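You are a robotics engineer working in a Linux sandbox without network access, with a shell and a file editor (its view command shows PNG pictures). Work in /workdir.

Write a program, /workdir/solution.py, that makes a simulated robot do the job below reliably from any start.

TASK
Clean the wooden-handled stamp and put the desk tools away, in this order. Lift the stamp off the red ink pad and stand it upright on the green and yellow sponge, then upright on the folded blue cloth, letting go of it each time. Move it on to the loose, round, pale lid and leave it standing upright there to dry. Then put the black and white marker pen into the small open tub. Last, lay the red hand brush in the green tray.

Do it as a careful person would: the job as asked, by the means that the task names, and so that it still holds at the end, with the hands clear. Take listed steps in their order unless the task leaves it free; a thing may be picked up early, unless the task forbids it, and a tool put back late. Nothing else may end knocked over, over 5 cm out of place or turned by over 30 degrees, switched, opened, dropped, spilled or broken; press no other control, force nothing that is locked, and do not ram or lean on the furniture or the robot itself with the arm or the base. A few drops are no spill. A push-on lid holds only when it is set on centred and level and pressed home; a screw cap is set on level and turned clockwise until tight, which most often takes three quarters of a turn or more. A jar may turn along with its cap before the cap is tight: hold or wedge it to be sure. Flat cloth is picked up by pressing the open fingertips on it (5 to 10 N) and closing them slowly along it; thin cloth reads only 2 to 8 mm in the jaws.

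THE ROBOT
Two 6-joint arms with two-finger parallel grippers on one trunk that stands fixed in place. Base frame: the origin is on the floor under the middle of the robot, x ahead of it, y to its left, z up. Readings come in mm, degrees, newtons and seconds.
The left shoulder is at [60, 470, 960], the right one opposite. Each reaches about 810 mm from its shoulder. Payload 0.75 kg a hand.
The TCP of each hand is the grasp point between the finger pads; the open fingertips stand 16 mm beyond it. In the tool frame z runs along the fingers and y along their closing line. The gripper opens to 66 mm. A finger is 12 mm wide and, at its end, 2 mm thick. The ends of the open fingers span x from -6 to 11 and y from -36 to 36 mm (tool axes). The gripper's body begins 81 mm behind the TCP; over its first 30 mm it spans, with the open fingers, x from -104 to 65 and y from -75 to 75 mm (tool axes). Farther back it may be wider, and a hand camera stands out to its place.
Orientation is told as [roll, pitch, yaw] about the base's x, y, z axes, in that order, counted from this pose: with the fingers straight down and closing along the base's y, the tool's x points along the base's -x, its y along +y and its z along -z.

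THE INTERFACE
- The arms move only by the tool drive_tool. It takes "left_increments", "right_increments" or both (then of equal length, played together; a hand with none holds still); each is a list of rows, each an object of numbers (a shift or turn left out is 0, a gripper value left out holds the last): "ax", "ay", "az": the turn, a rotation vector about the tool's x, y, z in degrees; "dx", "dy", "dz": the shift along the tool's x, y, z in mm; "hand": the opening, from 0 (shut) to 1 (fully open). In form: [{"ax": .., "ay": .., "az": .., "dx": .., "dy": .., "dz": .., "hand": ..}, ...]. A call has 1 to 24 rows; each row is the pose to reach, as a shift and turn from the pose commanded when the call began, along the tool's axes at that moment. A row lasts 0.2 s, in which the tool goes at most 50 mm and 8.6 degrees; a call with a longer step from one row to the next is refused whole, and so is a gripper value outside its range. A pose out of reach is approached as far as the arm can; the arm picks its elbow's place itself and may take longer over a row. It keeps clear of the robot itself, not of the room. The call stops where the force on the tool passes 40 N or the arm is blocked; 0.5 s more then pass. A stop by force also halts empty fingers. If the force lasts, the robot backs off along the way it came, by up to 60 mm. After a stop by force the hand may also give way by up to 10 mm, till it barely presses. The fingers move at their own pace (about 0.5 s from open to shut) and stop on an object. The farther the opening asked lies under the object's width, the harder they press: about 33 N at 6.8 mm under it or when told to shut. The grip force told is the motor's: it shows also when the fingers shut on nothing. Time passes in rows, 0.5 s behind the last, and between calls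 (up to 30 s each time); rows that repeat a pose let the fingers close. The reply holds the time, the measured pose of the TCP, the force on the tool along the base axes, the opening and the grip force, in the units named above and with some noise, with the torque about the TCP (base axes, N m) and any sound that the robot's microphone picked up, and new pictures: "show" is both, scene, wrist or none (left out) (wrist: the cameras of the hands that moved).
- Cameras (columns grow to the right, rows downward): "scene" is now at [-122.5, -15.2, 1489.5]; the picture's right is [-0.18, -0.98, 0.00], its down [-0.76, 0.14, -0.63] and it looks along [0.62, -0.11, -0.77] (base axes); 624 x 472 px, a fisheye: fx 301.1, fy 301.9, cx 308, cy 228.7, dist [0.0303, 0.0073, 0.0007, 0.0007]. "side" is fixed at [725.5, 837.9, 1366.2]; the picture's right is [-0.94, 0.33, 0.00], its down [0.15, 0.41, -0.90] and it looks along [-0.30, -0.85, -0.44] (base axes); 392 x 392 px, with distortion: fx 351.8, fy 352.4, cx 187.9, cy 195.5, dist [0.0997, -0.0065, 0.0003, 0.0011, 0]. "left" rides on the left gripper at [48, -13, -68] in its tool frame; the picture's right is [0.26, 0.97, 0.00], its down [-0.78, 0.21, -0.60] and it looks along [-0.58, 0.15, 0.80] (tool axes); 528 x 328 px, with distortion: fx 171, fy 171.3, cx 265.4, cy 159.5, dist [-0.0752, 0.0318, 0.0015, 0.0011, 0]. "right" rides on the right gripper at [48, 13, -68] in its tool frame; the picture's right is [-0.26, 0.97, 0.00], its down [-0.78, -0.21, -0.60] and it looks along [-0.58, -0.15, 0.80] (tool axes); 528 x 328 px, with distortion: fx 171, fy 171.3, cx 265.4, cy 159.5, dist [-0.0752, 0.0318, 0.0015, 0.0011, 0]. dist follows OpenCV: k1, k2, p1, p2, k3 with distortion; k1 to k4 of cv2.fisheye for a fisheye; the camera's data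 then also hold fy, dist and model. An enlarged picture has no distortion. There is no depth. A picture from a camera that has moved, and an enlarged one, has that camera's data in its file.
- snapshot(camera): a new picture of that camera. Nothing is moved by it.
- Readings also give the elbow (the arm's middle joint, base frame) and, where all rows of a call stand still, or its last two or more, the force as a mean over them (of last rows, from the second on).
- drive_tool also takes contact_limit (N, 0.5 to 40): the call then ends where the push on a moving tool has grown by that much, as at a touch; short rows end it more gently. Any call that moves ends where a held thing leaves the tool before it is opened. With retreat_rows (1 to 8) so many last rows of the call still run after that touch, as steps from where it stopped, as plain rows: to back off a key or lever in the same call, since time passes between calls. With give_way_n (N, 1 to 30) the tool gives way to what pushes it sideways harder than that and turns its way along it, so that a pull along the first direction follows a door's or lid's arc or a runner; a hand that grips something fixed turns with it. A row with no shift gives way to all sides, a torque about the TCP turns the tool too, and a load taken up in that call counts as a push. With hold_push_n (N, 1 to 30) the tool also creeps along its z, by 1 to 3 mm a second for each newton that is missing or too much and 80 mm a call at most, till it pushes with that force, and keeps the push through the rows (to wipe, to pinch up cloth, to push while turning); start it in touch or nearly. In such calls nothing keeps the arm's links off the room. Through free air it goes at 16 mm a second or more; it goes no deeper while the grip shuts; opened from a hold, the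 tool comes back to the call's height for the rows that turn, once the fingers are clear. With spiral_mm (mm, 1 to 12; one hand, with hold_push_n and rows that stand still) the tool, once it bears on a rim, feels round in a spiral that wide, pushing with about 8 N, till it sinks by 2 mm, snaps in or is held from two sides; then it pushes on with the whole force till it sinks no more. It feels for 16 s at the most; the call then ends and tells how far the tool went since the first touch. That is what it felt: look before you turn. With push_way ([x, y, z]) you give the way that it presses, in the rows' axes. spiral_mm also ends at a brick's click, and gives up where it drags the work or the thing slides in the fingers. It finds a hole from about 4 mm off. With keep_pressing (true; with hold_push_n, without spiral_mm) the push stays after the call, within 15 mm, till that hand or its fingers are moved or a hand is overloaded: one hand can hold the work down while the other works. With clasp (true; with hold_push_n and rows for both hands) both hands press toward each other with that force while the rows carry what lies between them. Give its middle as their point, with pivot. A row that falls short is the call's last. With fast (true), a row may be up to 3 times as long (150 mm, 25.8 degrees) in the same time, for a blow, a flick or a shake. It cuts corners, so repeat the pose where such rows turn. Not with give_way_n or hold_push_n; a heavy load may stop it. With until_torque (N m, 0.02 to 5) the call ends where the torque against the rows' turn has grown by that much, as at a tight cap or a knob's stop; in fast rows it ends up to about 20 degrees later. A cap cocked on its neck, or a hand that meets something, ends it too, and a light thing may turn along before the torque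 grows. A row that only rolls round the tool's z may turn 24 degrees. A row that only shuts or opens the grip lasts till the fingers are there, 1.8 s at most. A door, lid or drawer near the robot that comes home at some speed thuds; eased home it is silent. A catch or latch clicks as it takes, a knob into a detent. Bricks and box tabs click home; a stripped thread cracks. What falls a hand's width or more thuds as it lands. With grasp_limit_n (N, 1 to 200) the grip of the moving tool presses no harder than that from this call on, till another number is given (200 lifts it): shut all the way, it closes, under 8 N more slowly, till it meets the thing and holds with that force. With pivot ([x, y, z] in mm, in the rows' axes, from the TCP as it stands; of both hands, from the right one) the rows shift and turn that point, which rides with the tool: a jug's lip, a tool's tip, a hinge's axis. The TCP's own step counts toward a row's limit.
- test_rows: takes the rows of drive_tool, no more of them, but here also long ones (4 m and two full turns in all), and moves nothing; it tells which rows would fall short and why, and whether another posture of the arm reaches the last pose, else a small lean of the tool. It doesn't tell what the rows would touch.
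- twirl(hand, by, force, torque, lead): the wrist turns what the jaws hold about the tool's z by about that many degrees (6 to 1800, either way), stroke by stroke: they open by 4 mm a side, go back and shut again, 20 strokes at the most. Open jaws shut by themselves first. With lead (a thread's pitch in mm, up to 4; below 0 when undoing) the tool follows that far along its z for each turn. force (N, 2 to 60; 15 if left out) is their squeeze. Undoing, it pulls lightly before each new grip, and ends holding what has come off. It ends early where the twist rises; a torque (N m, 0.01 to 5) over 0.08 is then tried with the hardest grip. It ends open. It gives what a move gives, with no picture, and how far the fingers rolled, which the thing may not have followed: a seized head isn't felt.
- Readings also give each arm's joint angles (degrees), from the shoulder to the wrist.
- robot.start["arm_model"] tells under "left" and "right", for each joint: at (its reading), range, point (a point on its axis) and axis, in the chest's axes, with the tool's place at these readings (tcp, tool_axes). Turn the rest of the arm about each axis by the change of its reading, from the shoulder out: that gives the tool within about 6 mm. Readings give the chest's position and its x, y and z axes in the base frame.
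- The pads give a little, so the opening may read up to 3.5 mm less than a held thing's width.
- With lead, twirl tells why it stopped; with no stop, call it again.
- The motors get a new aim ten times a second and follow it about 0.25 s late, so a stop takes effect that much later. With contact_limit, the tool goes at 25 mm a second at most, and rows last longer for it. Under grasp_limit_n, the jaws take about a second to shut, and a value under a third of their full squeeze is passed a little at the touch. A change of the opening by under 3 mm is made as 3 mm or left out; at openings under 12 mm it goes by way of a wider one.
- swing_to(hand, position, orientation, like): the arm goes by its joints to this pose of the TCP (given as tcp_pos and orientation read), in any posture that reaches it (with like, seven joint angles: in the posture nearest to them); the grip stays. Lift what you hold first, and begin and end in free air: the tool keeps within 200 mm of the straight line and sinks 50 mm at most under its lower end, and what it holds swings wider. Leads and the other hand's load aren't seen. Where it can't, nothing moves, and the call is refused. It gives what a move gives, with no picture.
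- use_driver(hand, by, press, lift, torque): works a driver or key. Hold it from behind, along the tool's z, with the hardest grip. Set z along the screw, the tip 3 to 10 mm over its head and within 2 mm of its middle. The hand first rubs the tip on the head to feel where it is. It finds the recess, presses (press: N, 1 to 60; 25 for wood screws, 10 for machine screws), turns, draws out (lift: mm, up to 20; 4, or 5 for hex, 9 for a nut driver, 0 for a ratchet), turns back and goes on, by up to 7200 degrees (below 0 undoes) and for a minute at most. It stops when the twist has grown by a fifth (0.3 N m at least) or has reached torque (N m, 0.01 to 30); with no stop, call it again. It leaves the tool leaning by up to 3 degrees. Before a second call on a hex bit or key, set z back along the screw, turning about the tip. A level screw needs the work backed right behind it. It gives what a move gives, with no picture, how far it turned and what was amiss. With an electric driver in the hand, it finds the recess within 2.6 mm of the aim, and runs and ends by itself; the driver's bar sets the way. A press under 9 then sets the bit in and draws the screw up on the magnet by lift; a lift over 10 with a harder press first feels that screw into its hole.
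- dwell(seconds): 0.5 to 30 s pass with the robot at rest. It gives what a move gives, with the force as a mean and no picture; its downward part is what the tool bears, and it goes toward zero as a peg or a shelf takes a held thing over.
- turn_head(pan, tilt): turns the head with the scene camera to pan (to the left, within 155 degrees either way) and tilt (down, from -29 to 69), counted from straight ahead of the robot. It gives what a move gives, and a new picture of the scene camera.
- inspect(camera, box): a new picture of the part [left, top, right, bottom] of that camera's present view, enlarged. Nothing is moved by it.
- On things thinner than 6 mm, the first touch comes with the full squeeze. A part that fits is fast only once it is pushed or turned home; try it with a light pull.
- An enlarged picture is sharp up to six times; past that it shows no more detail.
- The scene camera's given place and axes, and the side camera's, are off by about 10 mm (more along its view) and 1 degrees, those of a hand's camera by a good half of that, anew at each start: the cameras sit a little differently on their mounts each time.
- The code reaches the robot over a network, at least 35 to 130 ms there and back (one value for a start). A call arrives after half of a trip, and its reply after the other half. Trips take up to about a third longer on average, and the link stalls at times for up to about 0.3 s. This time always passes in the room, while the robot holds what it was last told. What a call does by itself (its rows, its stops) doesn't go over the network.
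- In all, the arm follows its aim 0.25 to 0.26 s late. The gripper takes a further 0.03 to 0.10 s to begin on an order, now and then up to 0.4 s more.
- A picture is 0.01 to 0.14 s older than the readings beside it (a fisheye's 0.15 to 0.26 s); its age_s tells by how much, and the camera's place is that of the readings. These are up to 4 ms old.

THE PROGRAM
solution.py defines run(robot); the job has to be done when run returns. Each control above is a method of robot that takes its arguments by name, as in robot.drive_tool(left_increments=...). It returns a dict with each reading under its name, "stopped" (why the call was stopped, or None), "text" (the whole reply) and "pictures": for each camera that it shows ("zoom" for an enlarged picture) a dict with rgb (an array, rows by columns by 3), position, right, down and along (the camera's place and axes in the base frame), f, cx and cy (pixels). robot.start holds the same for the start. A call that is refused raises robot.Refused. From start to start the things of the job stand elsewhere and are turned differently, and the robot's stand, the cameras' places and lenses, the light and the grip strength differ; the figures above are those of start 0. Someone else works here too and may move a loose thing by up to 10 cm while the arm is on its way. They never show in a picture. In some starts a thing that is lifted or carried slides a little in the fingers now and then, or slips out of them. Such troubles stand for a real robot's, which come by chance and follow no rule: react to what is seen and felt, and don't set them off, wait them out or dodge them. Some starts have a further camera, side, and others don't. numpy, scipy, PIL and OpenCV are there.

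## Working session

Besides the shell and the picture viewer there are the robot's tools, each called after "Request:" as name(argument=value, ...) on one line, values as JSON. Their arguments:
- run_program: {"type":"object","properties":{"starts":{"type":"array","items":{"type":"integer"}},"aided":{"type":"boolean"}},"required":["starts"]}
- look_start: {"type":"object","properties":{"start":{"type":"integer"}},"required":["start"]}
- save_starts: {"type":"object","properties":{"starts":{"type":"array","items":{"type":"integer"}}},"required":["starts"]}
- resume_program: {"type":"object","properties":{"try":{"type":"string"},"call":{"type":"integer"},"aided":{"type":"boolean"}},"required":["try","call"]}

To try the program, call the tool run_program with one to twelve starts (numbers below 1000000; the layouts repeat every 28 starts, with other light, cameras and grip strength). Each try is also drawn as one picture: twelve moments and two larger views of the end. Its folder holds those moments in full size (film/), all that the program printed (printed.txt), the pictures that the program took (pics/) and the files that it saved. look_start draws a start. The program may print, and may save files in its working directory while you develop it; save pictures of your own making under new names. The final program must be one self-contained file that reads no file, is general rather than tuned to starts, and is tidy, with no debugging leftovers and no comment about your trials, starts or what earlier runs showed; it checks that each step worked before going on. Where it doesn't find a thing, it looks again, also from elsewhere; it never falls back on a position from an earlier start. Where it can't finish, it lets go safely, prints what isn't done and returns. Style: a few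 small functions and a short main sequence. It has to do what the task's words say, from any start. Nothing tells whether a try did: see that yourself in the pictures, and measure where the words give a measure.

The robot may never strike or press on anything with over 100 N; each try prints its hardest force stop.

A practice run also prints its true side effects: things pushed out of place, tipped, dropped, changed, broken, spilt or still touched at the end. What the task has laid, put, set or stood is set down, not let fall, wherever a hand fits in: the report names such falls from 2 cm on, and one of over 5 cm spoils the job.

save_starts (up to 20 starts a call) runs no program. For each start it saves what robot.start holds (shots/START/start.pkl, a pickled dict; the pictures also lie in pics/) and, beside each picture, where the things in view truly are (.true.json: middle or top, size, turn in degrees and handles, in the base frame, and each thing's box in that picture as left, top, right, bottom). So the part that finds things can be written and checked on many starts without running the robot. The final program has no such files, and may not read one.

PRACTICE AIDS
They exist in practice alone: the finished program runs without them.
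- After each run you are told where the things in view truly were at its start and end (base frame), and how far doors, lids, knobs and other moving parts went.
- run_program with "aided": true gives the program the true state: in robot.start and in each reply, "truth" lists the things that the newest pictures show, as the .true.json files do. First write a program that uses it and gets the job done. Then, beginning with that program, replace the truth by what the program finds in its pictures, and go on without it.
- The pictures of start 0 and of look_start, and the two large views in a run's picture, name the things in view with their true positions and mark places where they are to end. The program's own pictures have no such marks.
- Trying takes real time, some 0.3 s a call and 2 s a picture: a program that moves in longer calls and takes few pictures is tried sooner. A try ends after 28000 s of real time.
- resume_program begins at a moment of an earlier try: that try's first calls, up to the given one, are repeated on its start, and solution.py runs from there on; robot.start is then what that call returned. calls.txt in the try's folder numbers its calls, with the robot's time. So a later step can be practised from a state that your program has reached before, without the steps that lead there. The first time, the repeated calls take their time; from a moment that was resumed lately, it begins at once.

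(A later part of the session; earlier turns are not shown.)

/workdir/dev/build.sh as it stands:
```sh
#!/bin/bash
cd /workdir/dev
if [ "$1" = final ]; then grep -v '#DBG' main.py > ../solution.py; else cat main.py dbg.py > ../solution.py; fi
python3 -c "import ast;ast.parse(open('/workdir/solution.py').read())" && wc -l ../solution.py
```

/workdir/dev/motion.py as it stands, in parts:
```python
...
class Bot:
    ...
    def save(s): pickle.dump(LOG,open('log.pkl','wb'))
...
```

Request:
run_program(starts=[100,101,102,103,104,105,106,107,108,109])

```text
start 100: the program ran to its end; ended at 237 s after 170 calls; force stops 0; side effects: none; picture: runs/023_start100/film.png
truly, at the start (base frame, mm): rubber stamp middle [274.0, 183.0, 913.0], turned -90.0 degrees; sponge middle [499.0, 223.0, 876.0]; folded cleaning cloth middle [528.0, 52.0, 870.0], turned -174.0 degrees; lid middle [290.0, 23.0, 865.0], turned -90.0 degrees; marker pen middle [247.0, -99.0, 869.0], turned 148.0 degrees; tub top [448.0, -136.0, 864.0], turned 45.0 degrees; hand brush middle [236.0, -432.0, 899.0], turned 94.0 degrees; display tray top [439.0, -400.0, 864.0], turned -92.0 degrees; ink pad middle [310.0, 183.0, 868.0], turned -90.0 degrees; small bowl cover tub middle [448.0, -136.0, 894.0], turned 45.0 degrees; display tray middle [439.0, -400.0, 880.0], turned -92.0 degrees; delivery note middle [420.0, 383.0, 860.0], turned -90.0 degrees; front carton flap middle [694.0, 55.0, 1007.0], turned to 128.0 degrees (shut 0.0, open 150.0); empty label core middle [530.0, 363.0, 891.0], turned -90.0 degrees
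truly, at the end (base frame, mm): rubber stamp middle [289.0, 19.0, 908.0], turned -97.0 degrees; sponge middle [499.0, 223.0, 876.0]; folded cleaning cloth middle [528.0, 52.0, 870.0], turned -174.0 degrees; lid middle [291.0, 21.0, 865.0], turned -90.0 degrees; marker pen middle [456.0, -120.0, 918.0], turned 68.0 degrees; tub top [448.0, -134.0, 864.0], turned 45.0 degrees; hand brush middle [451.0, -419.0, 903.0], turned 90.0 degrees; display tray top [439.0, -400.0, 864.0], turned -92.0 degrees; delivery note middle [420.0, 383.0, 860.0], turned -90.0 degrees; kitchen scale middle [555.0, 558.0, 869.0], turned 0.0 degrees; empty label core middle [530.0, 363.0, 891.0], turned -90.0 degrees
truly, parts that move: front carton flap turns from 0 (shut) to 150 (open) degrees: 128 at the start, 128 to 128 on the way, 128 at the end; kitchen scale tare button slides from 0 (shut) to 2 (open) mm: -0 at the start, -0 to -0 on the way, -0 at the end; top bench drawer slides from 0 (shut) to 400 (open) mm: 0 at the start, 0 to 0 on the way, 0 at the end; clear key slides from 0 (shut) to 4 (open) mm: -0 at the start, -0 to -0 on the way, -0 at the end; print key slides from 0 (shut) to 4 (open) mm: -0 at the start, -0 to -0 on the way, -0 at the end; left carton flap turns from 0 (shut) to 150 (open) degrees: 108 at the start, 108 to 108 on the way, 108 at the end; station power switch turns from -12 (shut) to 12 (open) degrees: 12 at the start, 12 to 12 on the way, 12 at the end; right carton flap turns from 0 (shut) to 150 (open) degrees: 112 at the start, 112 to 112 on the way, 112 at the end
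The stamp is on the sponge.
The stamp is on the cloth.
The stamp is on the lid.
The pen is in the tub.
The brush is in the tray.
Done.

start 101: the program ran to its end; ended at 220 s after 136 calls; force stops 0; side effects: stamp tipped; sponge tipped; sponge was pushed out of place; stamp was dropped, not set down; picture: runs/023_start101/film.png
truly, at the start (base frame, mm): rubber stamp middle [274.0, 85.0, 913.0], turned -90.0 degrees; sponge middle [522.0, 183.0, 876.0]; folded cleaning cloth middle [545.0, -59.0, 870.0], turned -50.0 degrees; lid middle [290.0, -75.0, 865.0], turned -90.0 degrees; marker pen middle [291.0, -246.0, 869.0], turned 50.0 degrees; tub top [452.0, -239.0, 864.0], turned -9.0 degrees; hand brush middle [264.0, -472.0, 899.0], turned -116.0 degrees; display tray top [450.0, -475.0, 864.0], turned -90.0 degrees; small bowl cover tub middle [452.0, -239.0, 894.0], turned -9.0 degrees; display tray middle [450.0, -475.0, 880.0], turned -90.0 degrees; delivery note middle [420.0, 285.0, 860.0], turned -90.0 degrees; kitchen scale middle [555.0, 460.0, 869.0], turned 0.0 degrees; empty label core middle [530.0, 265.0, 891.0], turned -90.0 degrees
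truly, at the end (base frame, mm): rubber stamp middle [509.0, 71.0, 876.0], turned -5.0 degrees; sponge middle [518.0, 130.0, 893.0]; folded cleaning cloth middle [546.0, -64.0, 870.0], turned -52.0 degrees; lid middle [290.0, -75.0, 865.0], turned -90.0 degrees; marker pen middle [291.0, -246.0, 869.0], turned 50.0 degrees; tub top [452.0, -239.0, 864.0], turned -9.0 degrees; hand brush middle [264.0, -472.0, 899.0], turned -116.0 degrees; display tray top [450.0, -475.0, 864.0], turned -90.0 degrees; kitchen scale middle [555.0, 460.0, 869.0], turned 0.0 degrees; delivery note middle [420.0, 285.0, 860.0], turned -90.0 degrees; empty label core middle [530.0, 265.0, 891.0], turned -90.0 degrees
truly, parts that move: kitchen scale tare button slides from 0 (shut) to 2 (open) mm: -0 at the start, -0 to -0 on the way, -0 at the end; top bench drawer slides from 0 (shut) to 400 (open) mm: 0 at the start, 0 to 0 on the way, 0 at the end; front carton flap turns from 0 (shut) to 150 (open) degrees: 128 at the start, 128 to 128 on the way, 128 at the end; clear key slides from 0 (shut) to 4 (open) mm: -0 at the start, -0 to -0 on the way, -0 at the end; print key slides from 0 (shut) to 4 (open) mm: -0 at the start, -0 to -0 on the way, -0 at the end; left carton flap turns from 0 (shut) to 150 (open) degrees: 108 at the start, 108 to 108 on the way, 108 at the end; station power switch turns from -12 (shut) to 12 (open) degrees: 12 at the start, 12 to 12 on the way, 12 at the end; right carton flap turns from 0 (shut) to 150 (open) degrees: 112 at the start, 112 to 112 on the way, 112 at the end
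The stamp is on the sponge.
stamp to cloth: the stamp is not in the hand
stamp to cloth: the arm did not get to its goal
stamp to cloth: the arm did not get to its goal
stamp to cloth: the arm did not get to its goal
stamp to cloth: the arm did not get to its goal
stamp to cloth: the arm did not get to its goal
Not done: stamp to cloth, stamp to lid, pen to tub, brush to tray

start 102: the program ran to its end; ended at 260 s after 183 calls; force stops 0; side effects: none; picture: runs/023_start102/film.png
truly, at the start (base frame, mm): rubber stamp middle [274.0, 38.0, 913.0], turned -90.0 degrees; sponge middle [462.0, 107.0, 876.0]; folded cleaning cloth middle [537.0, -86.0, 870.0], turned -71.0 degrees; lid middle [290.0, -122.0, 865.0], turned -90.0 degrees; marker pen middle [270.0, -292.0, 869.0], turned -90.0 degrees; tub top [486.0, -271.0, 864.0], turned 144.0 degrees; hand brush middle [232.0, -593.0, 899.0], turned -91.0 degrees; display tray top [380.0, -569.0, 864.0], turned -95.0 degrees; display tray middle [380.0, -569.0, 880.0], turned -95.0 degrees; small bowl cover tub middle [486.0, -271.0, 894.0], turned 144.0 degrees; kitchen scale middle [555.0, 413.0, 869.0], turned 0.0 degrees; delivery note middle [420.0, 238.0, 860.0], turned -90.0 degrees; empty label core middle [530.0, 218.0, 891.0], turned -90.0 degrees; slim tear-off film roll middle [665.0, -600.0, 883.0], turned -89.0 degrees
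truly, at the end (base frame, mm): rubber stamp middle [291.0, -122.0, 908.0], turned -67.0 degrees; sponge middle [459.0, 106.0, 876.0]; folded cleaning cloth middle [537.0, -86.0, 870.0], turned -71.0 degrees; lid middle [291.0, -122.0, 865.0], turned -90.0 degrees; marker pen middle [501.0, -255.0, 918.0], turned -135.0 degrees; tub top [490.0, -268.0, 864.0], turned 144.0 degrees; hand brush middle [384.0, -560.0, 903.0], turned -95.0 degrees; display tray top [380.0, -569.0, 864.0], turned -95.0 degrees; kitchen scale middle [555.0, 413.0, 869.0], turned 0.0 degrees; delivery note middle [420.0, 238.0, 860.0], turned -90.0 degrees
truly, parts that move: top bench drawer slides from 0 (shut) to 400 (open) mm: 0 at the start, 0 to 0 on the way, 0 at the end; front carton flap turns from 0 (shut) to 150 (open) degrees: 128 at the start, 128 to 128 on the way, 128 at the end; clear key slides from 0 (shut) to 4 (open) mm: -0 at the start, -0 to -0 on the way, -0 at the end; left carton flap turns from 0 (shut) to 150 (open) degrees: 108 at the start, 108 to 108 on the way, 108 at the end; print key slides from 0 (shut) to 4 (open) mm: -0 at the start, -0 to -0 on the way, -0 at the end; kitchen scale tare button slides from 0 (shut) to 2 (open) mm: -0 at the start, -0 to -0 on the way, -0 at the end; right carton flap turns from 0 (shut) to 150 (open) degrees: 112 at the start, 112 to 112 on the way, 112 at the end; back carton flap turns from 0 (shut) to 150 (open) degrees: 102 at the start, 102 to 102 on the way, 102 at the end
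The stamp is on the sponge.
The stamp is on the cloth.
The stamp is on the lid.
The pen is in the tub.
The brush is in the tray.
Done.

start 103: the program ran to its end; ended at 277 s after 203 calls; force stops 0; side effects: none; picture: runs/023_start103/film.png
truly, at the start (base frame, mm): rubber stamp middle [274.0, 191.0, 913.0], turned -90.0 degrees; sponge middle [521.0, 241.0, 876.0]; folded cleaning cloth middle [460.0, 61.0, 870.0], turned 0.0 degrees; lid middle [290.0, 31.0, 865.0], turned -90.0 degrees; marker pen middle [270.0, -139.0, 869.0], turned -90.0 degrees; tub top [447.0, -119.0, 864.0], turned -116.0 degrees; hand brush middle [280.0, -368.0, 899.0], turned 76.0 degrees; display tray top [485.0, -398.0, 864.0], turned 89.0 degrees; small bowl cover tub middle [447.0, -119.0, 894.0], turned -116.0 degrees; ink pad middle [310.0, 191.0, 868.0], turned -90.0 degrees; display tray middle [485.0, -398.0, 880.0], turned 89.0 degrees; front carton flap middle [694.0, 55.0, 1007.0], turned to 128.0 degrees (shut 0.0, open 150.0); delivery note middle [420.0, 391.0, 860.0], turned -90.0 degrees
truly, at the end (base frame, mm): rubber stamp middle [295.0, 27.0, 908.0], turned -101.0 degrees; sponge middle [522.0, 242.0, 876.0]; folded cleaning cloth middle [460.0, 61.0, 870.0], turned 0.0 degrees; lid middle [291.0, 29.0, 865.0], turned -90.0 degrees; marker pen middle [451.0, -100.0, 919.0], turned -110.0 degrees; tub top [448.0, -116.0, 864.0], turned -116.0 degrees; hand brush middle [498.0, -416.0, 903.0], turned 90.0 degrees; display tray top [485.0, -398.0, 864.0], turned 89.0 degrees; delivery note middle [420.0, 391.0, 860.0], turned -90.0 degrees; kitchen scale middle [555.0, 566.0, 869.0], turned 0.0 degrees; empty label core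 middle [530.0, 371.0, 891.0], turned -90.0 degrees; ink pad middle [311.0, 196.0, 868.0], turned -91.0 degrees
truly, parts that move: front carton flap turns from 0 (shut) to 150 (open) degrees: 128 at the start, 128 to 128 on the way, 128 at the end; kitchen scale tare button slides from 0 (shut) to 2 (open) mm: -0 at the start, -0 to -0 on the way, -0 at the end; top bench drawer slides from 0 (shut) to 400 (open) mm: 0 at the start, 0 to 0 on the way, 0 at the end; clear key slides from 0 (shut) to 4 (open) mm: -0 at the start, -0 to -0 on the way, -0 at the end; print key slides from 0 (shut) to 4 (open) mm: -0 at the start, -0 to -0 on the way, -0 at the end; left carton flap turns from 0 (shut) to 150 (open) degrees: 108 at the start, 108 to 108 on the way, 108 at the end; station power switch turns from -12 (shut) to 12 (open) degrees: 12 at the start, 12 to 12 on the way, 12 at the end; left cupboard door turns from 0 (shut) to 105 (open) degrees: 0 at the start, 0 to 0 on the way, 0 at the end
The stamp is on the sponge.
The stamp is on the cloth.
The stamp is on the lid.
pen to tub: the pen is not in the hand
The pen is in the tub.
The brush is in the tray.
Done.

start 104: the program ran to its end; ended at 260 s after 192 calls; force stops 0; side effects: none; picture: runs/023_start104/film.png
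truly, at the start (base frame, mm): rubber stamp middle [274.0, 116.0, 913.0], turned -90.0 degrees; sponge middle [488.0, 209.0, 876.0]; folded cleaning cloth middle [528.0, -17.0, 870.0], turned 104.0 degrees; lid middle [290.0, -44.0, 865.0], turned -90.0 degrees; marker pen middle [259.0, -182.0, 869.0], turned 12.0 degrees; tub top [470.0, -192.0, 864.0], turned 84.0 degrees; hand brush middle [248.0, -516.0, 899.0], turned 85.0 degrees; display tray top [425.0, -492.0, 864.0], turned -83.0 degrees; small bowl cover tub middle [470.0, -192.0, 894.0], turned 84.0 degrees; delivery note middle [420.0, 316.0, 860.0], turned -90.0 degrees; kitchen scale middle [555.0, 491.0, 869.0], turned 0.0 degrees; empty label core middle [530.0, 296.0, 891.0], turned -90.0 degrees; display tray middle [425.0, -492.0, 880.0], turned -83.0 degrees
truly, at the end (base frame, mm): rubber stamp middle [293.0, -43.0, 908.0], turned -62.0 degrees; sponge middle [487.0, 209.0, 876.0]; folded cleaning cloth middle [527.0, -19.0, 870.0], turned 104.0 degrees; lid middle [290.0, -44.0, 865.0], turned -90.0 degrees; marker pen middle [483.0, -179.0, 919.0], turned 49.0 degrees; tub top [472.0, -191.0, 864.0], turned 84.0 degrees; hand brush middle [432.0, -511.0, 903.0], turned 97.0 degrees; display tray top [425.0, -492.0, 864.0], turned -83.0 degrees; kitchen scale middle [555.0, 491.0, 869.0], turned 0.0 degrees; delivery note middle [420.0, 316.0, 860.0], turned -90.0 degrees; empty label core middle [530.0, 296.0, 891.0], turned -90.0 degrees
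truly, parts that move: kitchen scale tare button slides from 0 (shut) to 2 (open) mm: -0 at the start, -0 to -0 on the way, -0 at the end; top bench drawer slides from 0 (shut) to 400 (open) mm: 0 at the start, 0 to 0 on the way, 0 at the end; front carton flap turns from 0 (shut) to 150 (open) degrees: 128 at the start, 128 to 128 on the way, 128 at the end; clear key slides from 0 (shut) to 4 (open) mm: -0 at the start, -0 to -0 on the way, -0 at the end; print key slides from 0 (shut) to 4 (open) mm: -0 at the start, -0 to -0 on the way, -0 at the end; station power switch turns from -12 (shut) to 12 (open) degrees: 12 at the start, 12 to 12 on the way, 12 at the end; left carton flap turns from 0 (shut) to 150 (open) degrees: 108 at the start, 108 to 108 on the way, 108 at the end; right carton flap turns from 0 (shut) to 150 (open) degrees: 112 at the start, 112 to 112 on the way, 112 at the end
The stamp is on the sponge.
The stamp is on the cloth.
The stamp is on the lid.
pen to tub: the pen is not where it was
The pen is in the tub.
The brush is in the tray.
Done.

start 105: the program ran to its end; ended at 344 s after 235 calls; force stops 0; side effects: none; picture: runs/023_start105/film.png
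truly, at the start (base frame, mm): rubber stamp middle [274.0, 67.0, 913.0], turned -90.0 degrees; sponge middle [528.0, 109.0, 876.0]; folded cleaning cloth middle [547.0, -76.0, 870.0], turned -86.0 degrees; lid middle [290.0, -93.0, 865.0], turned -90.0 degrees; marker pen middle [291.0, -234.0, 869.0], turned -18.0 degrees; tub top [417.0, -237.0, 864.0], turned -98.0 degrees; hand brush middle [244.0, -495.0, 899.0], turned -93.0 degrees; display tray top [445.0, -587.0, 864.0], turned -106.0 degrees; small bowl cover tub middle [417.0, -237.0, 894.0], turned -98.0 degrees; delivery note middle [420.0, 267.0, 860.0], turned -90.0 degrees; kitchen scale middle [555.0, 442.0, 869.0], turned 0.0 degrees; empty label core middle [530.0, 247.0, 891.0], turned -90.0 degrees; kitchen scale tare button middle [610.0, 356.0, 879.0], slid to -0.0 (shut 0.0, open 2.0); display tray middle [445.0, -587.0, 880.0], turned -106.0 degrees
truly, at the end (base frame, mm): rubber stamp middle [291.0, -92.0, 908.0], turned -57.0 degrees; sponge middle [527.0, 109.0, 876.0]; folded cleaning cloth middle [548.0, -77.0, 870.0], turned -86.0 degrees; lid middle [291.0, -92.0, 865.0], turned -90.0 degrees; marker pen middle [428.0, -224.0, 919.0], turned 56.0 degrees; tub top [419.0, -236.0, 864.0], turned -98.0 degrees; hand brush middle [455.0, -578.0, 903.0], turned -108.0 degrees; display tray top [445.0, -587.0, 864.0], turned -106.0 degrees; kitchen scale middle [555.0, 442.0, 869.0], turned 0.0 degrees; delivery note middle [420.0, 267.0, 860.0], turned -90.0 degrees
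truly, parts that move: kitchen scale tare button slides from 0 (shut) to 2 (open) mm: -0 at the start, -0 to -0 on the way, -0 at the end; top bench drawer slides from 0 (shut) to 400 (open) mm: 0 at the start, 0 to 0 on the way, 0 at the end; front carton flap turns from 0 (shut) to 150 (open) degrees: 128 at the start, 128 to 128 on the way, 128 at the end; clear key slides from 0 (shut) to 4 (open) mm: -0 at the start, -0 to -0 on the way, -0 at the end; left carton flap turns from 0 (shut) to 150 (open) degrees: 108 at the start, 108 to 108 on the way, 108 at the end; print key slides from 0 (shut) to 4 (open) mm: -0 at the start, -0 to -0 on the way, -0 at the end; station power switch turns from -12 (shut) to 12 (open) degrees: 12 at the start, 12 to 12 on the way, 12 at the end; right carton flap turns from 0 (shut) to 150 (open) degrees: 112 at the start, 112 to 112 on the way, 112 at the end
The stamp is on the sponge.
The stamp is on the cloth.
The stamp is on the lid.
pen to tub: the pen is not in the hand
pen to tub: the pen is not in the hand
The pen is in the tub.
The brush is in the tray.
Done.

start 106: the program ran to its end; ended at 254 s after 184 calls; force stops 0; side effects: none; picture: runs/023_start106/film.png
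truly, at the start (base frame, mm): rubber stamp middle [274.0, 71.0, 913.0], turned -90.0 degrees; sponge middle [519.0, 164.0, 876.0]; folded cleaning cloth middle [568.0, -60.0, 870.0], turned -96.0 degrees; lid middle [290.0, -89.0, 865.0], turned -90.0 degrees; marker pen middle [252.0, -326.0, 869.0], turned 112.0 degrees; tub top [445.0, -254.0, 864.0], turned 84.0 degrees; hand brush middle [315.0, -644.0, 899.0], turned 90.0 degrees; display tray top [450.0, -489.0, 864.0], turned -90.0 degrees; display tray middle [450.0, -489.0, 880.0], turned -90.0 degrees; small bowl cover tub middle [445.0, -254.0, 894.0], turned 84.0 degrees; delivery note middle [420.0, 271.0, 860.0], turned -90.0 degrees; kitchen scale middle [555.0, 446.0, 869.0], turned 0.0 degrees; empty label core middle [530.0, 251.0, 891.0], turned -90.0 degrees
truly, at the end (base frame, mm): rubber stamp middle [293.0, -89.0, 908.0], turned -59.0 degrees; sponge middle [518.0, 164.0, 876.0]; folded cleaning cloth middle [567.0, -60.0, 870.0], turned -96.0 degrees; lid middle [290.0, -89.0, 865.0], turned -90.0 degrees; marker pen middle [457.0, -237.0, 918.0], turned 58.0 degrees; tub top [447.0, -250.0, 864.0], turned 84.0 degrees; hand brush middle [456.0, -506.0, 903.0], turned 94.0 degrees; display tray top [450.0, -489.0, 864.0], turned -90.0 degrees; kitchen scale middle [555.0, 446.0, 869.0], turned 0.0 degrees; delivery note middle [420.0, 271.0, 860.0], turned -90.0 degrees
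truly, parts that move: kitchen scale tare button slides from 0 (shut) to 2 (open) mm: -0 at the start, -0 to -0 on the way, -0 at the end; top bench drawer slides from 0 (shut) to 400 (open) mm: 0 at the start, 0 to 0 on the way, 0 at the end; front carton flap turns from 0 (shut) to 150 (open) degrees: 128 at the start, 128 to 128 on the way, 128 at the end; clear key slides from 0 (shut) to 4 (open) mm: -0 at the start, -0 to -0 on the way, -0 at the end; print key slides from 0 (shut) to 4 (open) mm: -0 at the start, -0 to -0 on the way, -0 at the end; station power switch turns from -12 (shut) to 12 (open) degrees: 12 at the start, 12 to 12 on the way, 12 at the end; left carton flap turns from 0 (shut) to 150 (open) degrees: 108 at the start, 108 to 108 on the way, 108 at the end; right carton flap turns from 0 (shut) to 150 (open) degrees: 112 at the start, 112 to 112 on the way, 112 at the end
The stamp is on the sponge.
The stamp is on the cloth.
The stamp is on the lid.
The pen is in the tub.
The brush is in the tray.
Done.

start 107: the program ran to its end; ended at 272 s after 195 calls; force stops 0; side effects: none; picture: runs/023_start107/film.png
truly, at the start (base frame, mm): rubber stamp middle [274.0, 88.0, 913.0], turned -90.0 degrees; sponge middle [471.0, 89.0, 876.0]; folded cleaning cloth middle [572.0, -104.0, 870.0], turned 42.0 degrees; lid middle [290.0, -72.0, 865.0], turned -90.0 degrees; marker pen middle [267.0, -226.0, 869.0], turned -18.0 degrees; tub top [470.0, -294.0, 864.0], turned -156.0 degrees; hand brush middle [309.0, -431.0, 899.0], turned -84.0 degrees; display tray top [471.0, -561.0, 864.0], turned -100.0 degrees; small bowl cover tub middle [470.0, -294.0, 894.0], turned -156.0 degrees; kitchen scale middle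 [555.0, 463.0, 869.0], turned 0.0 degrees; delivery note middle [420.0, 288.0, 860.0], turned -90.0 degrees; empty label core middle [530.0, 268.0, 891.0], turned -90.0 degrees; display tray middle [471.0, -561.0, 880.0], turned -100.0 degrees; print key middle [693.0, 312.0, 901.0], slid to -0.0 (shut 0.0, open 4.0); clear key middle [693.0, 254.0, 901.0], slid to -0.0 (shut 0.0, open 4.0); label printer lid middle [804.0, 414.0, 974.0], turned to -0.0 degrees (shut 0.0, open 95.0)
truly, at the end (base frame, mm): rubber stamp middle [287.0, -69.0, 908.0], turned -67.0 degrees; sponge middle [471.0, 90.0, 876.0]; folded cleaning cloth middle [572.0, -104.0, 870.0], turned 42.0 degrees; lid middle [291.0, -71.0, 865.0], turned -90.0 degrees; marker pen middle [483.0, -278.0, 919.0], turned -138.0 degrees; tub top [473.0, -292.0, 864.0], turned -156.0 degrees; hand brush middle [463.0, -548.0, 903.0], turned -103.0 degrees; display tray top [471.0, -561.0, 864.0], turned -100.0 degrees; kitchen scale middle [555.0, 463.0, 869.0], turned 0.0 degrees; delivery note middle [420.0, 288.0, 860.0], turned -90.0 degrees; empty label core middle [530.0, 268.0, 891.0], turned -90.0 degrees
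truly, parts that move: print key slides from 0 (shut) to 4 (open) mm: -0 at the start, -0 to -0 on the way, -0 at the end; clear key slides from 0 (shut) to 4 (open) mm: -0 at the start, -0 to -0 on the way, -0 at the end; label printer lid turns from 0 (shut) to 95 (open) degrees: -0 at the start, -0 to -0 on the way, -0 at the end; kitchen scale tare button slides from 0 (shut) to 2 (open) mm: -0 at the start, -0 to -0 on the way, -0 at the end; top bench drawer slides from 0 (shut) to 400 (open) mm: 0 at the start, 0 to 0 on the way, 0 at the end; front carton flap turns from 0 (shut) to 150 (open) degrees: 128 at the start, 128 to 128 on the way, 128 at the end; left carton flap turns from 0 (shut) to 150 (open) degrees: 108 at the start, 108 to 108 on the way, 108 at the end; station power switch turns from -12 (shut) to 12 (open) degrees: 12 at the start, 12 to 12 on the way, 12 at the end
The stamp is on the sponge.
The stamp is on the cloth.
The stamp is on the lid.
pen to tub: the pen is not where it was
The pen is in the tub.
The brush is in the tray.
Done.

start 108: the program ran to its end; ended at 239 s after 182 calls; force stops 0; side effects: none; picture: runs/023_start108/film.png
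truly, at the start (base frame, mm): rubber stamp middle [274.0, 28.0, 913.0], turned -90.0 degrees; sponge middle [559.0, 115.0, 876.0]; folded cleaning cloth middle [545.0, -70.0, 870.0], turned -175.0 degrees; lid middle [290.0, -132.0, 865.0], turned -90.0 degrees; marker pen middle [250.0, -314.0, 869.0], turned -86.0 degrees; tub top [518.0, -287.0, 864.0], turned -1.0 degrees; hand brush middle [300.0, -546.0, 899.0], turned 87.0 degrees; display tray top [504.0, -529.0, 864.0], turned 96.0 degrees; small bowl cover tub middle [518.0, -287.0, 894.0], turned -1.0 degrees; display tray middle [504.0, -529.0, 880.0], turned 96.0 degrees; kitchen scale middle [555.0, 403.0, 869.0], turned 0.0 degrees; delivery note middle [420.0, 228.0, 860.0], turned -90.0 degrees; empty label core middle [530.0, 208.0, 891.0], turned -90.0 degrees; kitchen scale tare button middle [610.0, 317.0, 879.0], slid to -0.0 (shut 0.0, open 2.0)
truly, at the end (base frame, mm): rubber stamp middle [293.0, -131.0, 908.0], turned -57.0 degrees; sponge middle [559.0, 115.0, 876.0]; folded cleaning cloth middle [544.0, -72.0, 870.0], turned -174.0 degrees; lid middle [291.0, -131.0, 865.0], turned -90.0 degrees; marker pen middle [530.0, -270.0, 918.0], turned -129.0 degrees; tub top [520.0, -284.0, 864.0], turned -1.0 degrees; hand brush middle [517.0, -546.0, 903.0], turned 97.0 degrees; display tray top [504.0, -529.0, 864.0], turned 96.0 degrees; kitchen scale middle [555.0, 403.0, 869.0], turned 0.0 degrees
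truly, parts that move: kitchen scale tare button slides from 0 (shut) to 2 (open) mm: -0 at the start, -0 to -0 on the way, -0 at the end; top bench drawer slides from 0 (shut) to 400 (open) mm: 0 at the start, 0 to 0 on the way, 0 at the end; front carton flap turns from 0 (shut) to 150 (open) degrees: 128 at the start, 128 to 128 on the way, 128 at the end; left carton flap turns from 0 (shut) to 150 (open) degrees: 108 at the start, 108 to 108 on the way, 108 at the end; clear key slides from 0 (shut) to 4 (open) mm: -0 at the start, -0 to -0 on the way, -0 at the end; print key slides from 0 (shut) to 4 (open) mm: -0 at the start, -0 to -0 on the way, -0 at the end; station power switch turns from -12 (shut) to 12 (open) degrees: 12 at the start, 12 to 12 on the way, 12 at the end; right carton flap turns from 0 (shut) to 150 (open) degrees: 112 at the start, 112 to 112 on the way, 112 at the end
The stamp is on the sponge.
The stamp is on the cloth.
The stamp is on the lid.
The pen is in the tub.
The brush is in the tray.
Done.

start 109: the program ran to its end; ended at 263 s after 190 calls; force stops 0; side effects: none; picture: runs/023_start109/film.png
truly, at the start (base frame, mm): rubber stamp middle [274.0, 99.0, 913.0], turned -90.0 degrees; sponge middle [520.0, 173.0, 876.0]; folded cleaning cloth middle [506.0, -34.0, 870.0], turned -10.0 degrees; lid middle [290.0, -61.0, 865.0], turned -90.0 degrees; marker pen middle [285.0, -137.0, 869.0], turned 176.0 degrees; tub top [400.0, -221.0, 864.0], turned -90.0 degrees; hand brush middle [285.0, -492.0, 899.0], turned -105.0 degrees; display tray top [482.0, -452.0, 864.0], turned -98.0 degrees; small bowl cover tub middle [400.0, -221.0, 894.0], turned -90.0 degrees; delivery note middle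 [420.0, 299.0, 860.0], turned -90.0 degrees; kitchen scale middle [555.0, 474.0, 869.0], turned 0.0 degrees; display tray middle [482.0, -452.0, 880.0], turned -98.0 degrees; empty label core middle [530.0, 279.0, 891.0], turned -90.0 degrees; kitchen scale tare button middle [610.0, 388.0, 879.0], slid to -0.0 (shut 0.0, open 2.0)
truly, at the end (base frame, mm): rubber stamp middle [294.0, -60.0, 908.0], turned -65.0 degrees; sponge middle [520.0, 173.0, 876.0]; folded cleaning cloth middle [506.0, -36.0, 870.0], turned -9.0 degrees; lid middle [290.0, -62.0, 865.0], turned -90.0 degrees; marker pen middle [408.0, -204.0, 918.0], turned 62.0 degrees; tub top [401.0, -220.0, 864.0], turned -90.0 degrees; hand brush middle [494.0, -445.0, 903.0], turned -99.0 degrees; display tray top [482.0, -452.0, 864.0], turned -98.0 degrees; kitchen scale middle [555.0, 474.0, 869.0], turned 0.0 degrees; delivery note middle [420.0, 299.0, 860.0], turned -90.0 degrees; empty label core middle [530.0, 279.0, 891.0], turned -90.0 degrees; kitchen scale tare button middle [610.0, 388.0, 879.0], slid to -0.0 (shut 0.0, open 2.0)
truly, parts that move: kitchen scale tare button slides from 0 (shut) to 2 (open) mm: -0 at the start, -0 to -0 on the way, -0 at the end; top bench drawer slides from 0 (shut) to 400 (open) mm: 0 at the start, 0 to 0 on the way, 0 at the end; front carton flap turns from 0 (shut) to 150 (open) degrees: 128 at the start, 128 to 128 on the way, 128 at the end; clear key slides from 0 (shut) to 4 (open) mm: -0 at the start, -0 to -0 on the way, -0 at the end; print key slides from 0 (shut) to 4 (open) mm: -0 at the start, -0 to -0 on the way, -0 at the end; station power switch turns from -12 (shut) to 12 (open) degrees: 12 at the start, 12 to 12 on the way,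 12 at the end; left carton flap turns from 0 (shut) to 150 (open) degrees: 108 at the start, 108 to 108 on the way, 108 at the end; right carton flap turns from 0 (shut) to 150 (open) degrees: 112 at the start, 112 to 112 on the way, 112 at the end
The stamp is on the sponge.
The stamp is on the cloth.
The stamp is on the lid.
The pen is in the tub.
The brush is in the tray.
Done.
```

View /workdir/runs/023_start101/film.png

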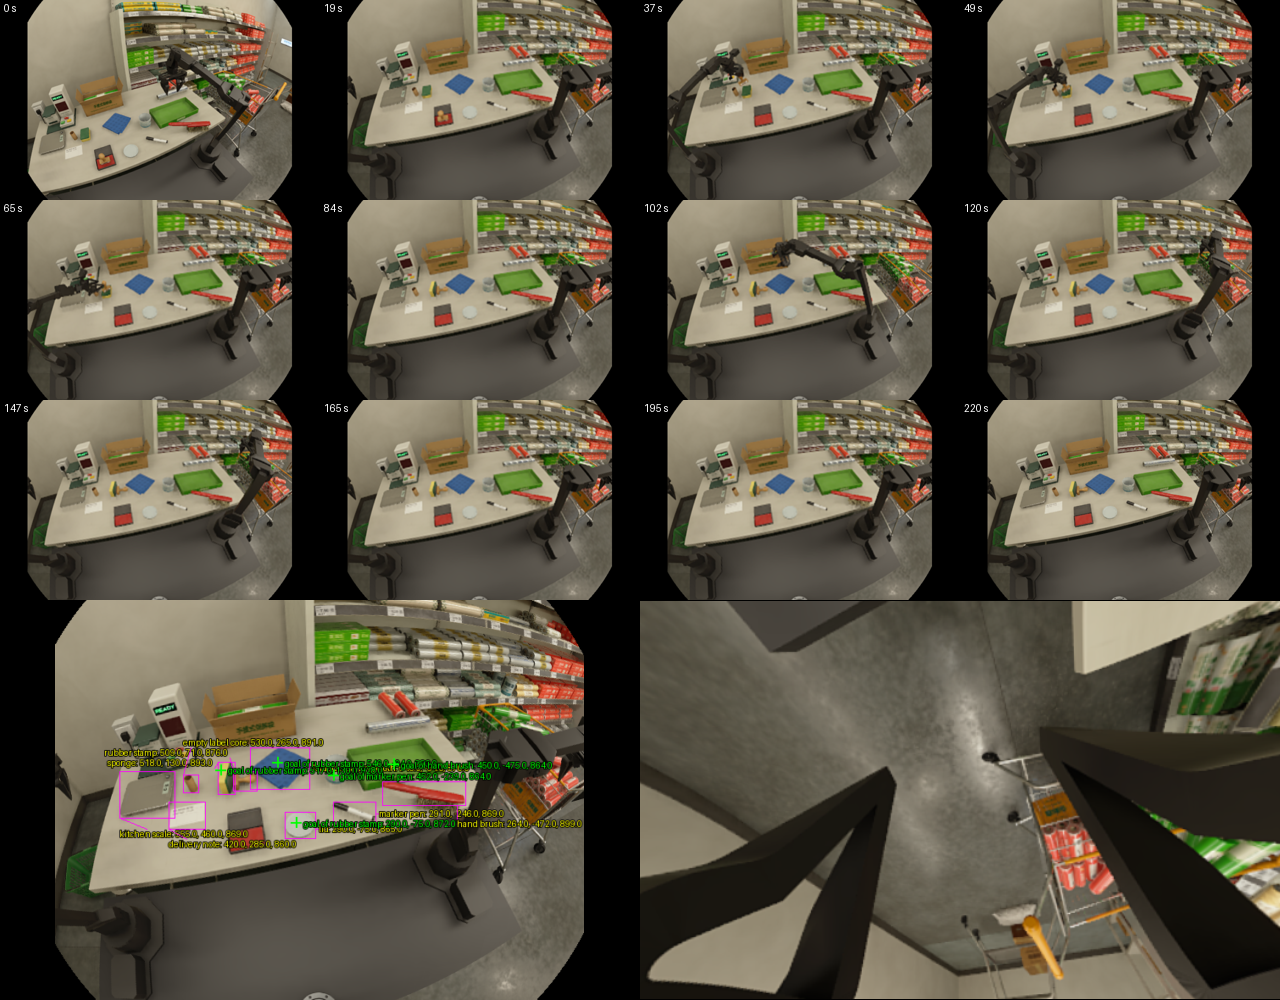

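```bash
cd /workdir/runs/023_start101; ls; ls pics | grep png | tr '\n' ' '; cut -c1-170 calls.txt | sed -n 1,90p; cat /workdir/dev/dbg.py
```

```text
calls.txt
film
film.png
pics
printed.txt
solution.py
000_left.png 000_right.png 000_scene.png 000_side.png 001_zoom.png 002_zoom.png 003_scene.png 007_zoom.png 008_zoom.png 009_zoom.png 010_zoom.png 012_zoom.png 016_zoom.png 018_zoom.png 031_zoom.png 037_zoom.png 042_zoom.png 048_zoom.png 049_zoom.png 050_zoom.png 051_zoom.png 054_zoom.png 057_zoom.png 074_zoom.png 075_zoom.png 076_zoom.png 077_zoom.png 078_zoom.png 080_zoom.png 094_zoom.png 095_zoom.png 096_zoom.png 097_zoom.png 098_zoom.png 100_zoom.png 112_zoom.png 113_zoom.png 114_zoom.png 115_zoom.png 116_zoom.png 117_zoom.png 129_zoom.png 130_zoom.png 131_zoom.png 132_zoom.png 133_zoom.png 134_zoom.png 145_zoom.png 146_zoom.png 147_zoom.png 148_zoom.png 149_zoom.png 151_zoom.png 162_zoom.png 163_zoom.png 164_zoom.png 165_zoom.png 1 0.1 s inspect
2 0.3 s inspect
3 1.6 s turn_head
4 3.0 s drive_tool
5 7.2 s drive_tool
6 7.3 s inspect
7 7.4 s inspect
8 7.5 s inspect
9 19.3 s inspect
10 19.5 s inspect
11 23.9 s drive_tool
12 25.3 s drive_tool
13 25.3 s inspect
14 26.9 s drive_tool
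15 27.0 s inspect
16 28.1 s drive_tool
17 29.1 s drive_tool
18 30.1 s drive_tool
19 31.1 s drive_tool
20 32.3 s drive_tool
21 33.7 s drive_tool
22 34.6 s drive_tool
23 37.5 s drive_tool
24 38.6 s drive_tool
25 39.6 s drive_tool
26 39.7 s inspect
27 40.9 s drive_tool
28 41.9 s drive_tool
29 43.1 s drive_tool
30 44.1 s drive_tool
31 44.1 s inspect
32 45.7 s drive_tool
33 48.7 s drive_tool
34 51.7 s drive_tool
35 51.8 s inspect
36 53.1 s drive_tool
37 54.5 s drive_tool
38 55.5 s drive_tool
39 56.9 s drive_tool
40 57.0 s inspect
41 57.2 s inspect
42 57.7 s inspect
43 58.0 s inspect
44 59.8 s drive_tool
45 59.9 s inspect
46 61.9 s drive_tool
47 62.8 s drive_tool
48 62.9 s inspect
49 64.0 s drive_tool
50 65.0 s drive_tool
51 66.0 s drive_tool
52 67.0 s drive_tool
53 68.0 s drive_tool
54 69.4 s drive_tool
55 71.6 s drive_tool
56 72.6 s drive_tool
57 73.6 s drive_tool
58 74.8 s drive_tool
59 76.2 s drive_tool
60 77.4 s drive_tool
61 81.2 s drive_tool
62 81.3 s inspect
63 81.5 s inspect
64 81.6 s inspect
65 81.8 s inspect
66 84.4 s inspect
67 84.7 s inspect
68 90.6 s drive_tool
69 96.0 s drive_tool
70 98.2 s drive_tool
71 99.0 s drive_tool
72 99.8 s drive_tool
73 100.6 s drive_tool
74 101.8 s drive_tool
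75 107.3 s drive_tool
76 110.3 s drive_tool
77 110.4 s inspect
78 110.6 s inspect
79 110.7 s inspect
80 110.8 s inspect
81 113.7 s inspect
82 113.9 s inspect
83 119.9 s drive_tool
84 125.3 s drive_tool
85 127.0 s drive_tool
86 127.8 s drive_tool
87 128.7 s drive_tool
88 129.5 s drive_tool
89 135.0 s drive_tool
90 137.6 s drive_tool


# ---- development wrapper
import pickle, traceback
_f = open('dbg.txt', 'w'); LOG = []; FITS = []; TRUTH = {}
NAMES = {'stamp':'rubber stamp','sponge':'sponge','cloth':'folded cleaning cloth','lid':'lid','tub':'small bowl cover tub','pen':'marker pen','brush':'hand brush','tray':'display tray'}
np.set_printoptions(suppress=True, precision=1)
def log(*a): _f.write(' '.join(map(str, a)) + '\n'); _f.flush()
def log_move(arm, goal):
    import sys
    f = sys._getframe(2); names = []
    while f and len(names) < 2 and f.f_code.co_name != '_run': names.append(f'{f.f_code.co_name}'); f = f.f_back
    r = arm.reading; h = arm.side; p = arm.pose
    log(f"   m#{len(LOG)-1}", '<'.join(names), h[0], 't=%.0f' % r['time'], np.round(p.p).astype(int), 'e', np.round(p.p - goal.p, 1), np.round(Rotation.from_matrix(p.R @ goal.R.T).as_rotvec(degrees=True)).astype(int), 'F', np.round(r[h+'_ft_force']).astype(int), 'gap', arm.gap, 'J', np.round(r[h+'_joint angles']).astype(int)[[0,1,3,4,5,6]])
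def true_of(name):
    t = TRUTH.get(NAMES.get(name.split(':')[-1]))
    return None if t is None else (t.get('centre', t.get('top')), t.get('yaw'), t.get('tilt'))
def log_truth(name, tag):
    if TRUTH: log('   truth', tag, name, true_of(name))
def log_fit(name, view, shape, score, pose, *more):
    FITS.append((name, view.id, view.eye, [(c, np.array(q)) for c, q in shape.parts], score, None if pose is None else tuple(pose)))
    log(f'   fit#{view.id}', name, '%.2f' % score, None if pose is None else (np.round(pose.p).astype(int).tolist(), round(bearing(pose.R[:, 0]))), *more, true_of(name) if TRUTH and name != 'tips' else '')
class Recorder:
    def __init__(s, r): s.r = r; s.start = r.start; s.Refused = r.Refused; LOG.append(('start', r.start, {}))
    def __getattr__(s, n):
        def call(**kw):
            rep = getattr(s.r, n)(**kw)
            for t in rep.get('truth', []) or []:
                k = 'small bowl cover tub' if t['name'] == 'tub' else t['name']
                if 'centre' in t or k not in TRUTH or 'centre' not in TRUTH[k]: TRUTH[k] = t
            for p in (rep.get('pictures') or {}).values(): p['id'] = len(LOG)
            LOG.append((n, rep, kw)); return rep
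        return call
_run = run; _print = print
def print(*a): _print(*a); log('PRINT', *a)
def run(robot):
    try: _run(Recorder(robot))
    except Exception: log(traceback.format_exc()); raise
    finally: pickle.dump((LOG, FITS), open('log.pkl', 'wb'))
```

```bash
cd /workdir; cp solution.py dev/final_v6.py; dev/build.sh; python3 - <<'E'
from PIL import Image, ImageDraw
ids=['048','049','054','057','074','075','078']
ims=[Image.open(f'/workdir/runs/023_start101/pics/{i}_zoom.png').convert('RGB') for i in ids]
W=400
m=Image.new('RGB',(4*W,2*W))
for k,(i,im) in enumerate(zip(ids,ims)):
    im.thumbnail((W,W)); ImageDraw.Draw(im).text((3,3),i,fill='yellow'); m.paste(im,((k%4)*W,(k//4)*W))
m.save('/workdir/m.png')
E
```

```text
863 ../solution.py
```

View /workdir/m.png

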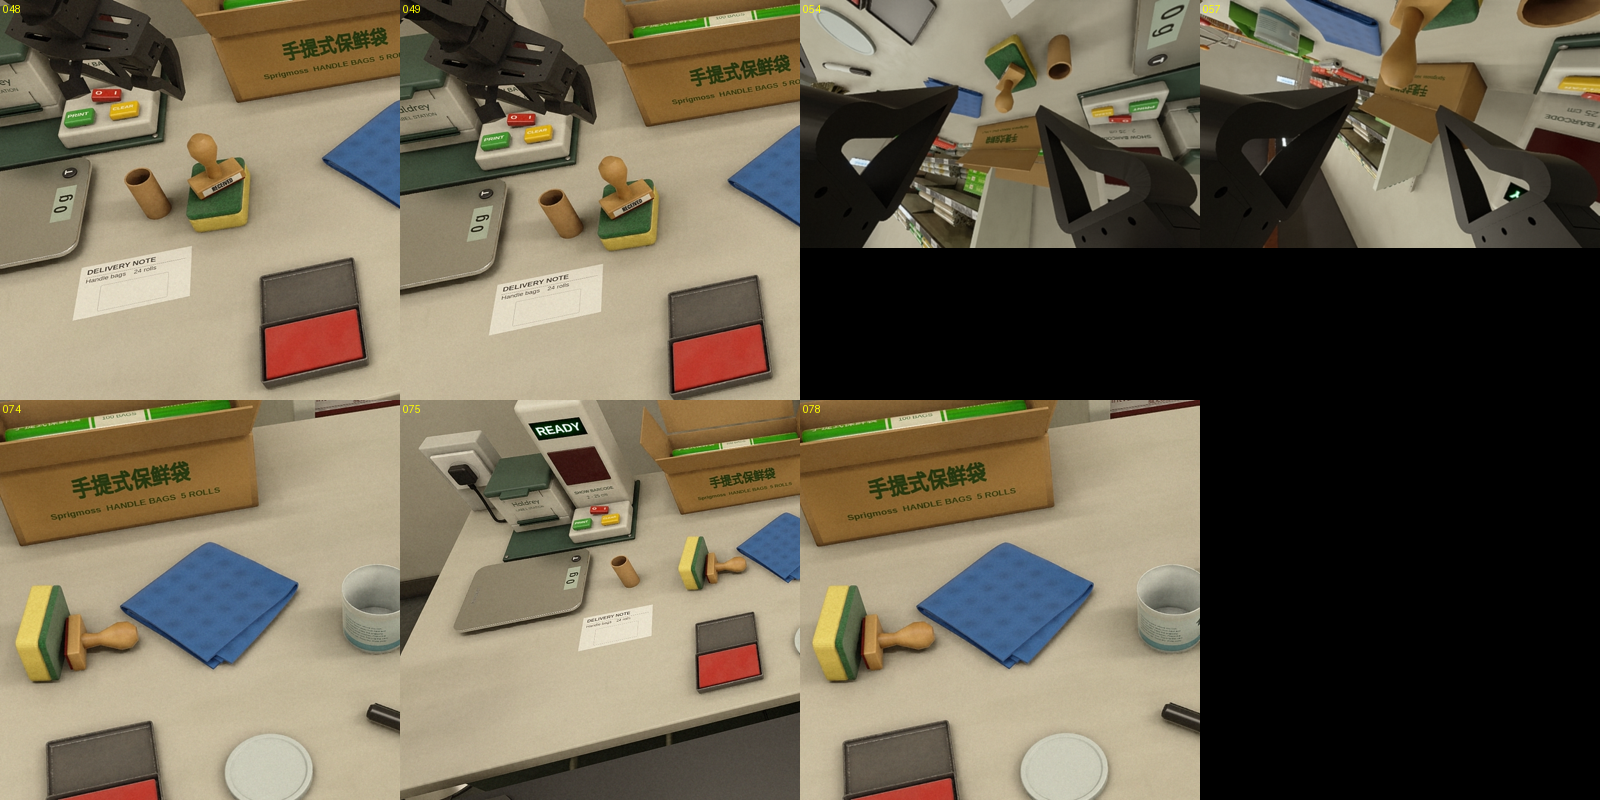

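Request:
run_program(starts=[101], aided=true)

```text
start 101: the program ran to its end; ended at 254 s after 190 calls; force stops 0; side effects: none; picture: runs/024_start101/film.png
truly, at the start (base frame, mm): rubber stamp middle [274.0, 85.0, 913.0], turned -90.0 degrees; sponge middle [522.0, 183.0, 876.0]; folded cleaning cloth middle [545.0, -59.0, 870.0], turned -50.0 degrees; lid middle [290.0, -75.0, 865.0], turned -90.0 degrees; marker pen middle [291.0, -246.0, 869.0], turned 50.0 degrees; tub top [452.0, -239.0, 864.0], turned -9.0 degrees; hand brush middle [264.0, -472.0, 899.0], turned -116.0 degrees; display tray top [450.0, -475.0, 864.0], turned -90.0 degrees; small bowl cover tub middle [452.0, -239.0, 894.0], turned -9.0 degrees; display tray middle [450.0, -475.0, 880.0], turned -90.0 degrees; delivery note middle [420.0, 285.0, 860.0], turned -90.0 degrees; kitchen scale middle [555.0, 460.0, 869.0], turned 0.0 degrees; empty label core middle [530.0, 265.0, 891.0], turned -90.0 degrees
truly, at the end (base frame, mm): rubber stamp middle [290.0, -66.0, 908.0], turned -54.0 degrees; sponge middle [521.0, 183.0, 876.0]; folded cleaning cloth middle [545.0, -62.0, 870.0], turned -51.0 degrees; lid middle [288.0, -66.0, 865.0], turned -90.0 degrees; marker pen middle [466.0, -223.0, 918.0], turned 50.0 degrees; tub top [451.0, -234.0, 864.0], turned -9.0 degrees; hand brush middle [462.0, -468.0, 903.0], turned -87.0 degrees; display tray top [450.0, -475.0, 864.0], turned -90.0 degrees; kitchen scale middle [555.0, 460.0, 869.0], turned 0.0 degrees; delivery note middle [420.0, 285.0, 860.0], turned -90.0 degrees; empty label core middle [530.0, 265.0, 891.0], turned -90.0 degrees
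truly, parts that move: kitchen scale tare button slides from 0 (shut) to 2 (open) mm: -0 at the start, -0 to -0 on the way, -0 at the end; top bench drawer slides from 0 (shut) to 400 (open) mm: 0 at the start, 0 to 0 on the way, 0 at the end; front carton flap turns from 0 (shut) to 150 (open) degrees: 128 at the start, 128 to 128 on the way, 128 at the end; clear key slides from 0 (shut) to 4 (open) mm: -0 at the start, -0 to -0 on the way, -0 at the end; print key slides from 0 (shut) to 4 (open) mm: -0 at the start, -0 to -0 on the way, -0 at the end; left carton flap turns from 0 (shut) to 150 (open) degrees: 108 at the start, 108 to 108 on the way, 108 at the end; station power switch turns from -12 (shut) to 12 (open) degrees: 12 at the start, 12 to 12 on the way, 12 at the end; right carton flap turns from 0 (shut) to 150 (open) degrees: 112 at the start, 112 to 112 on the way, 112 at the end
The stamp is on the sponge.
The stamp is on the cloth.
The stamp is on the lid.
The pen is in the tub.
The brush is in the tray.
Done.
```

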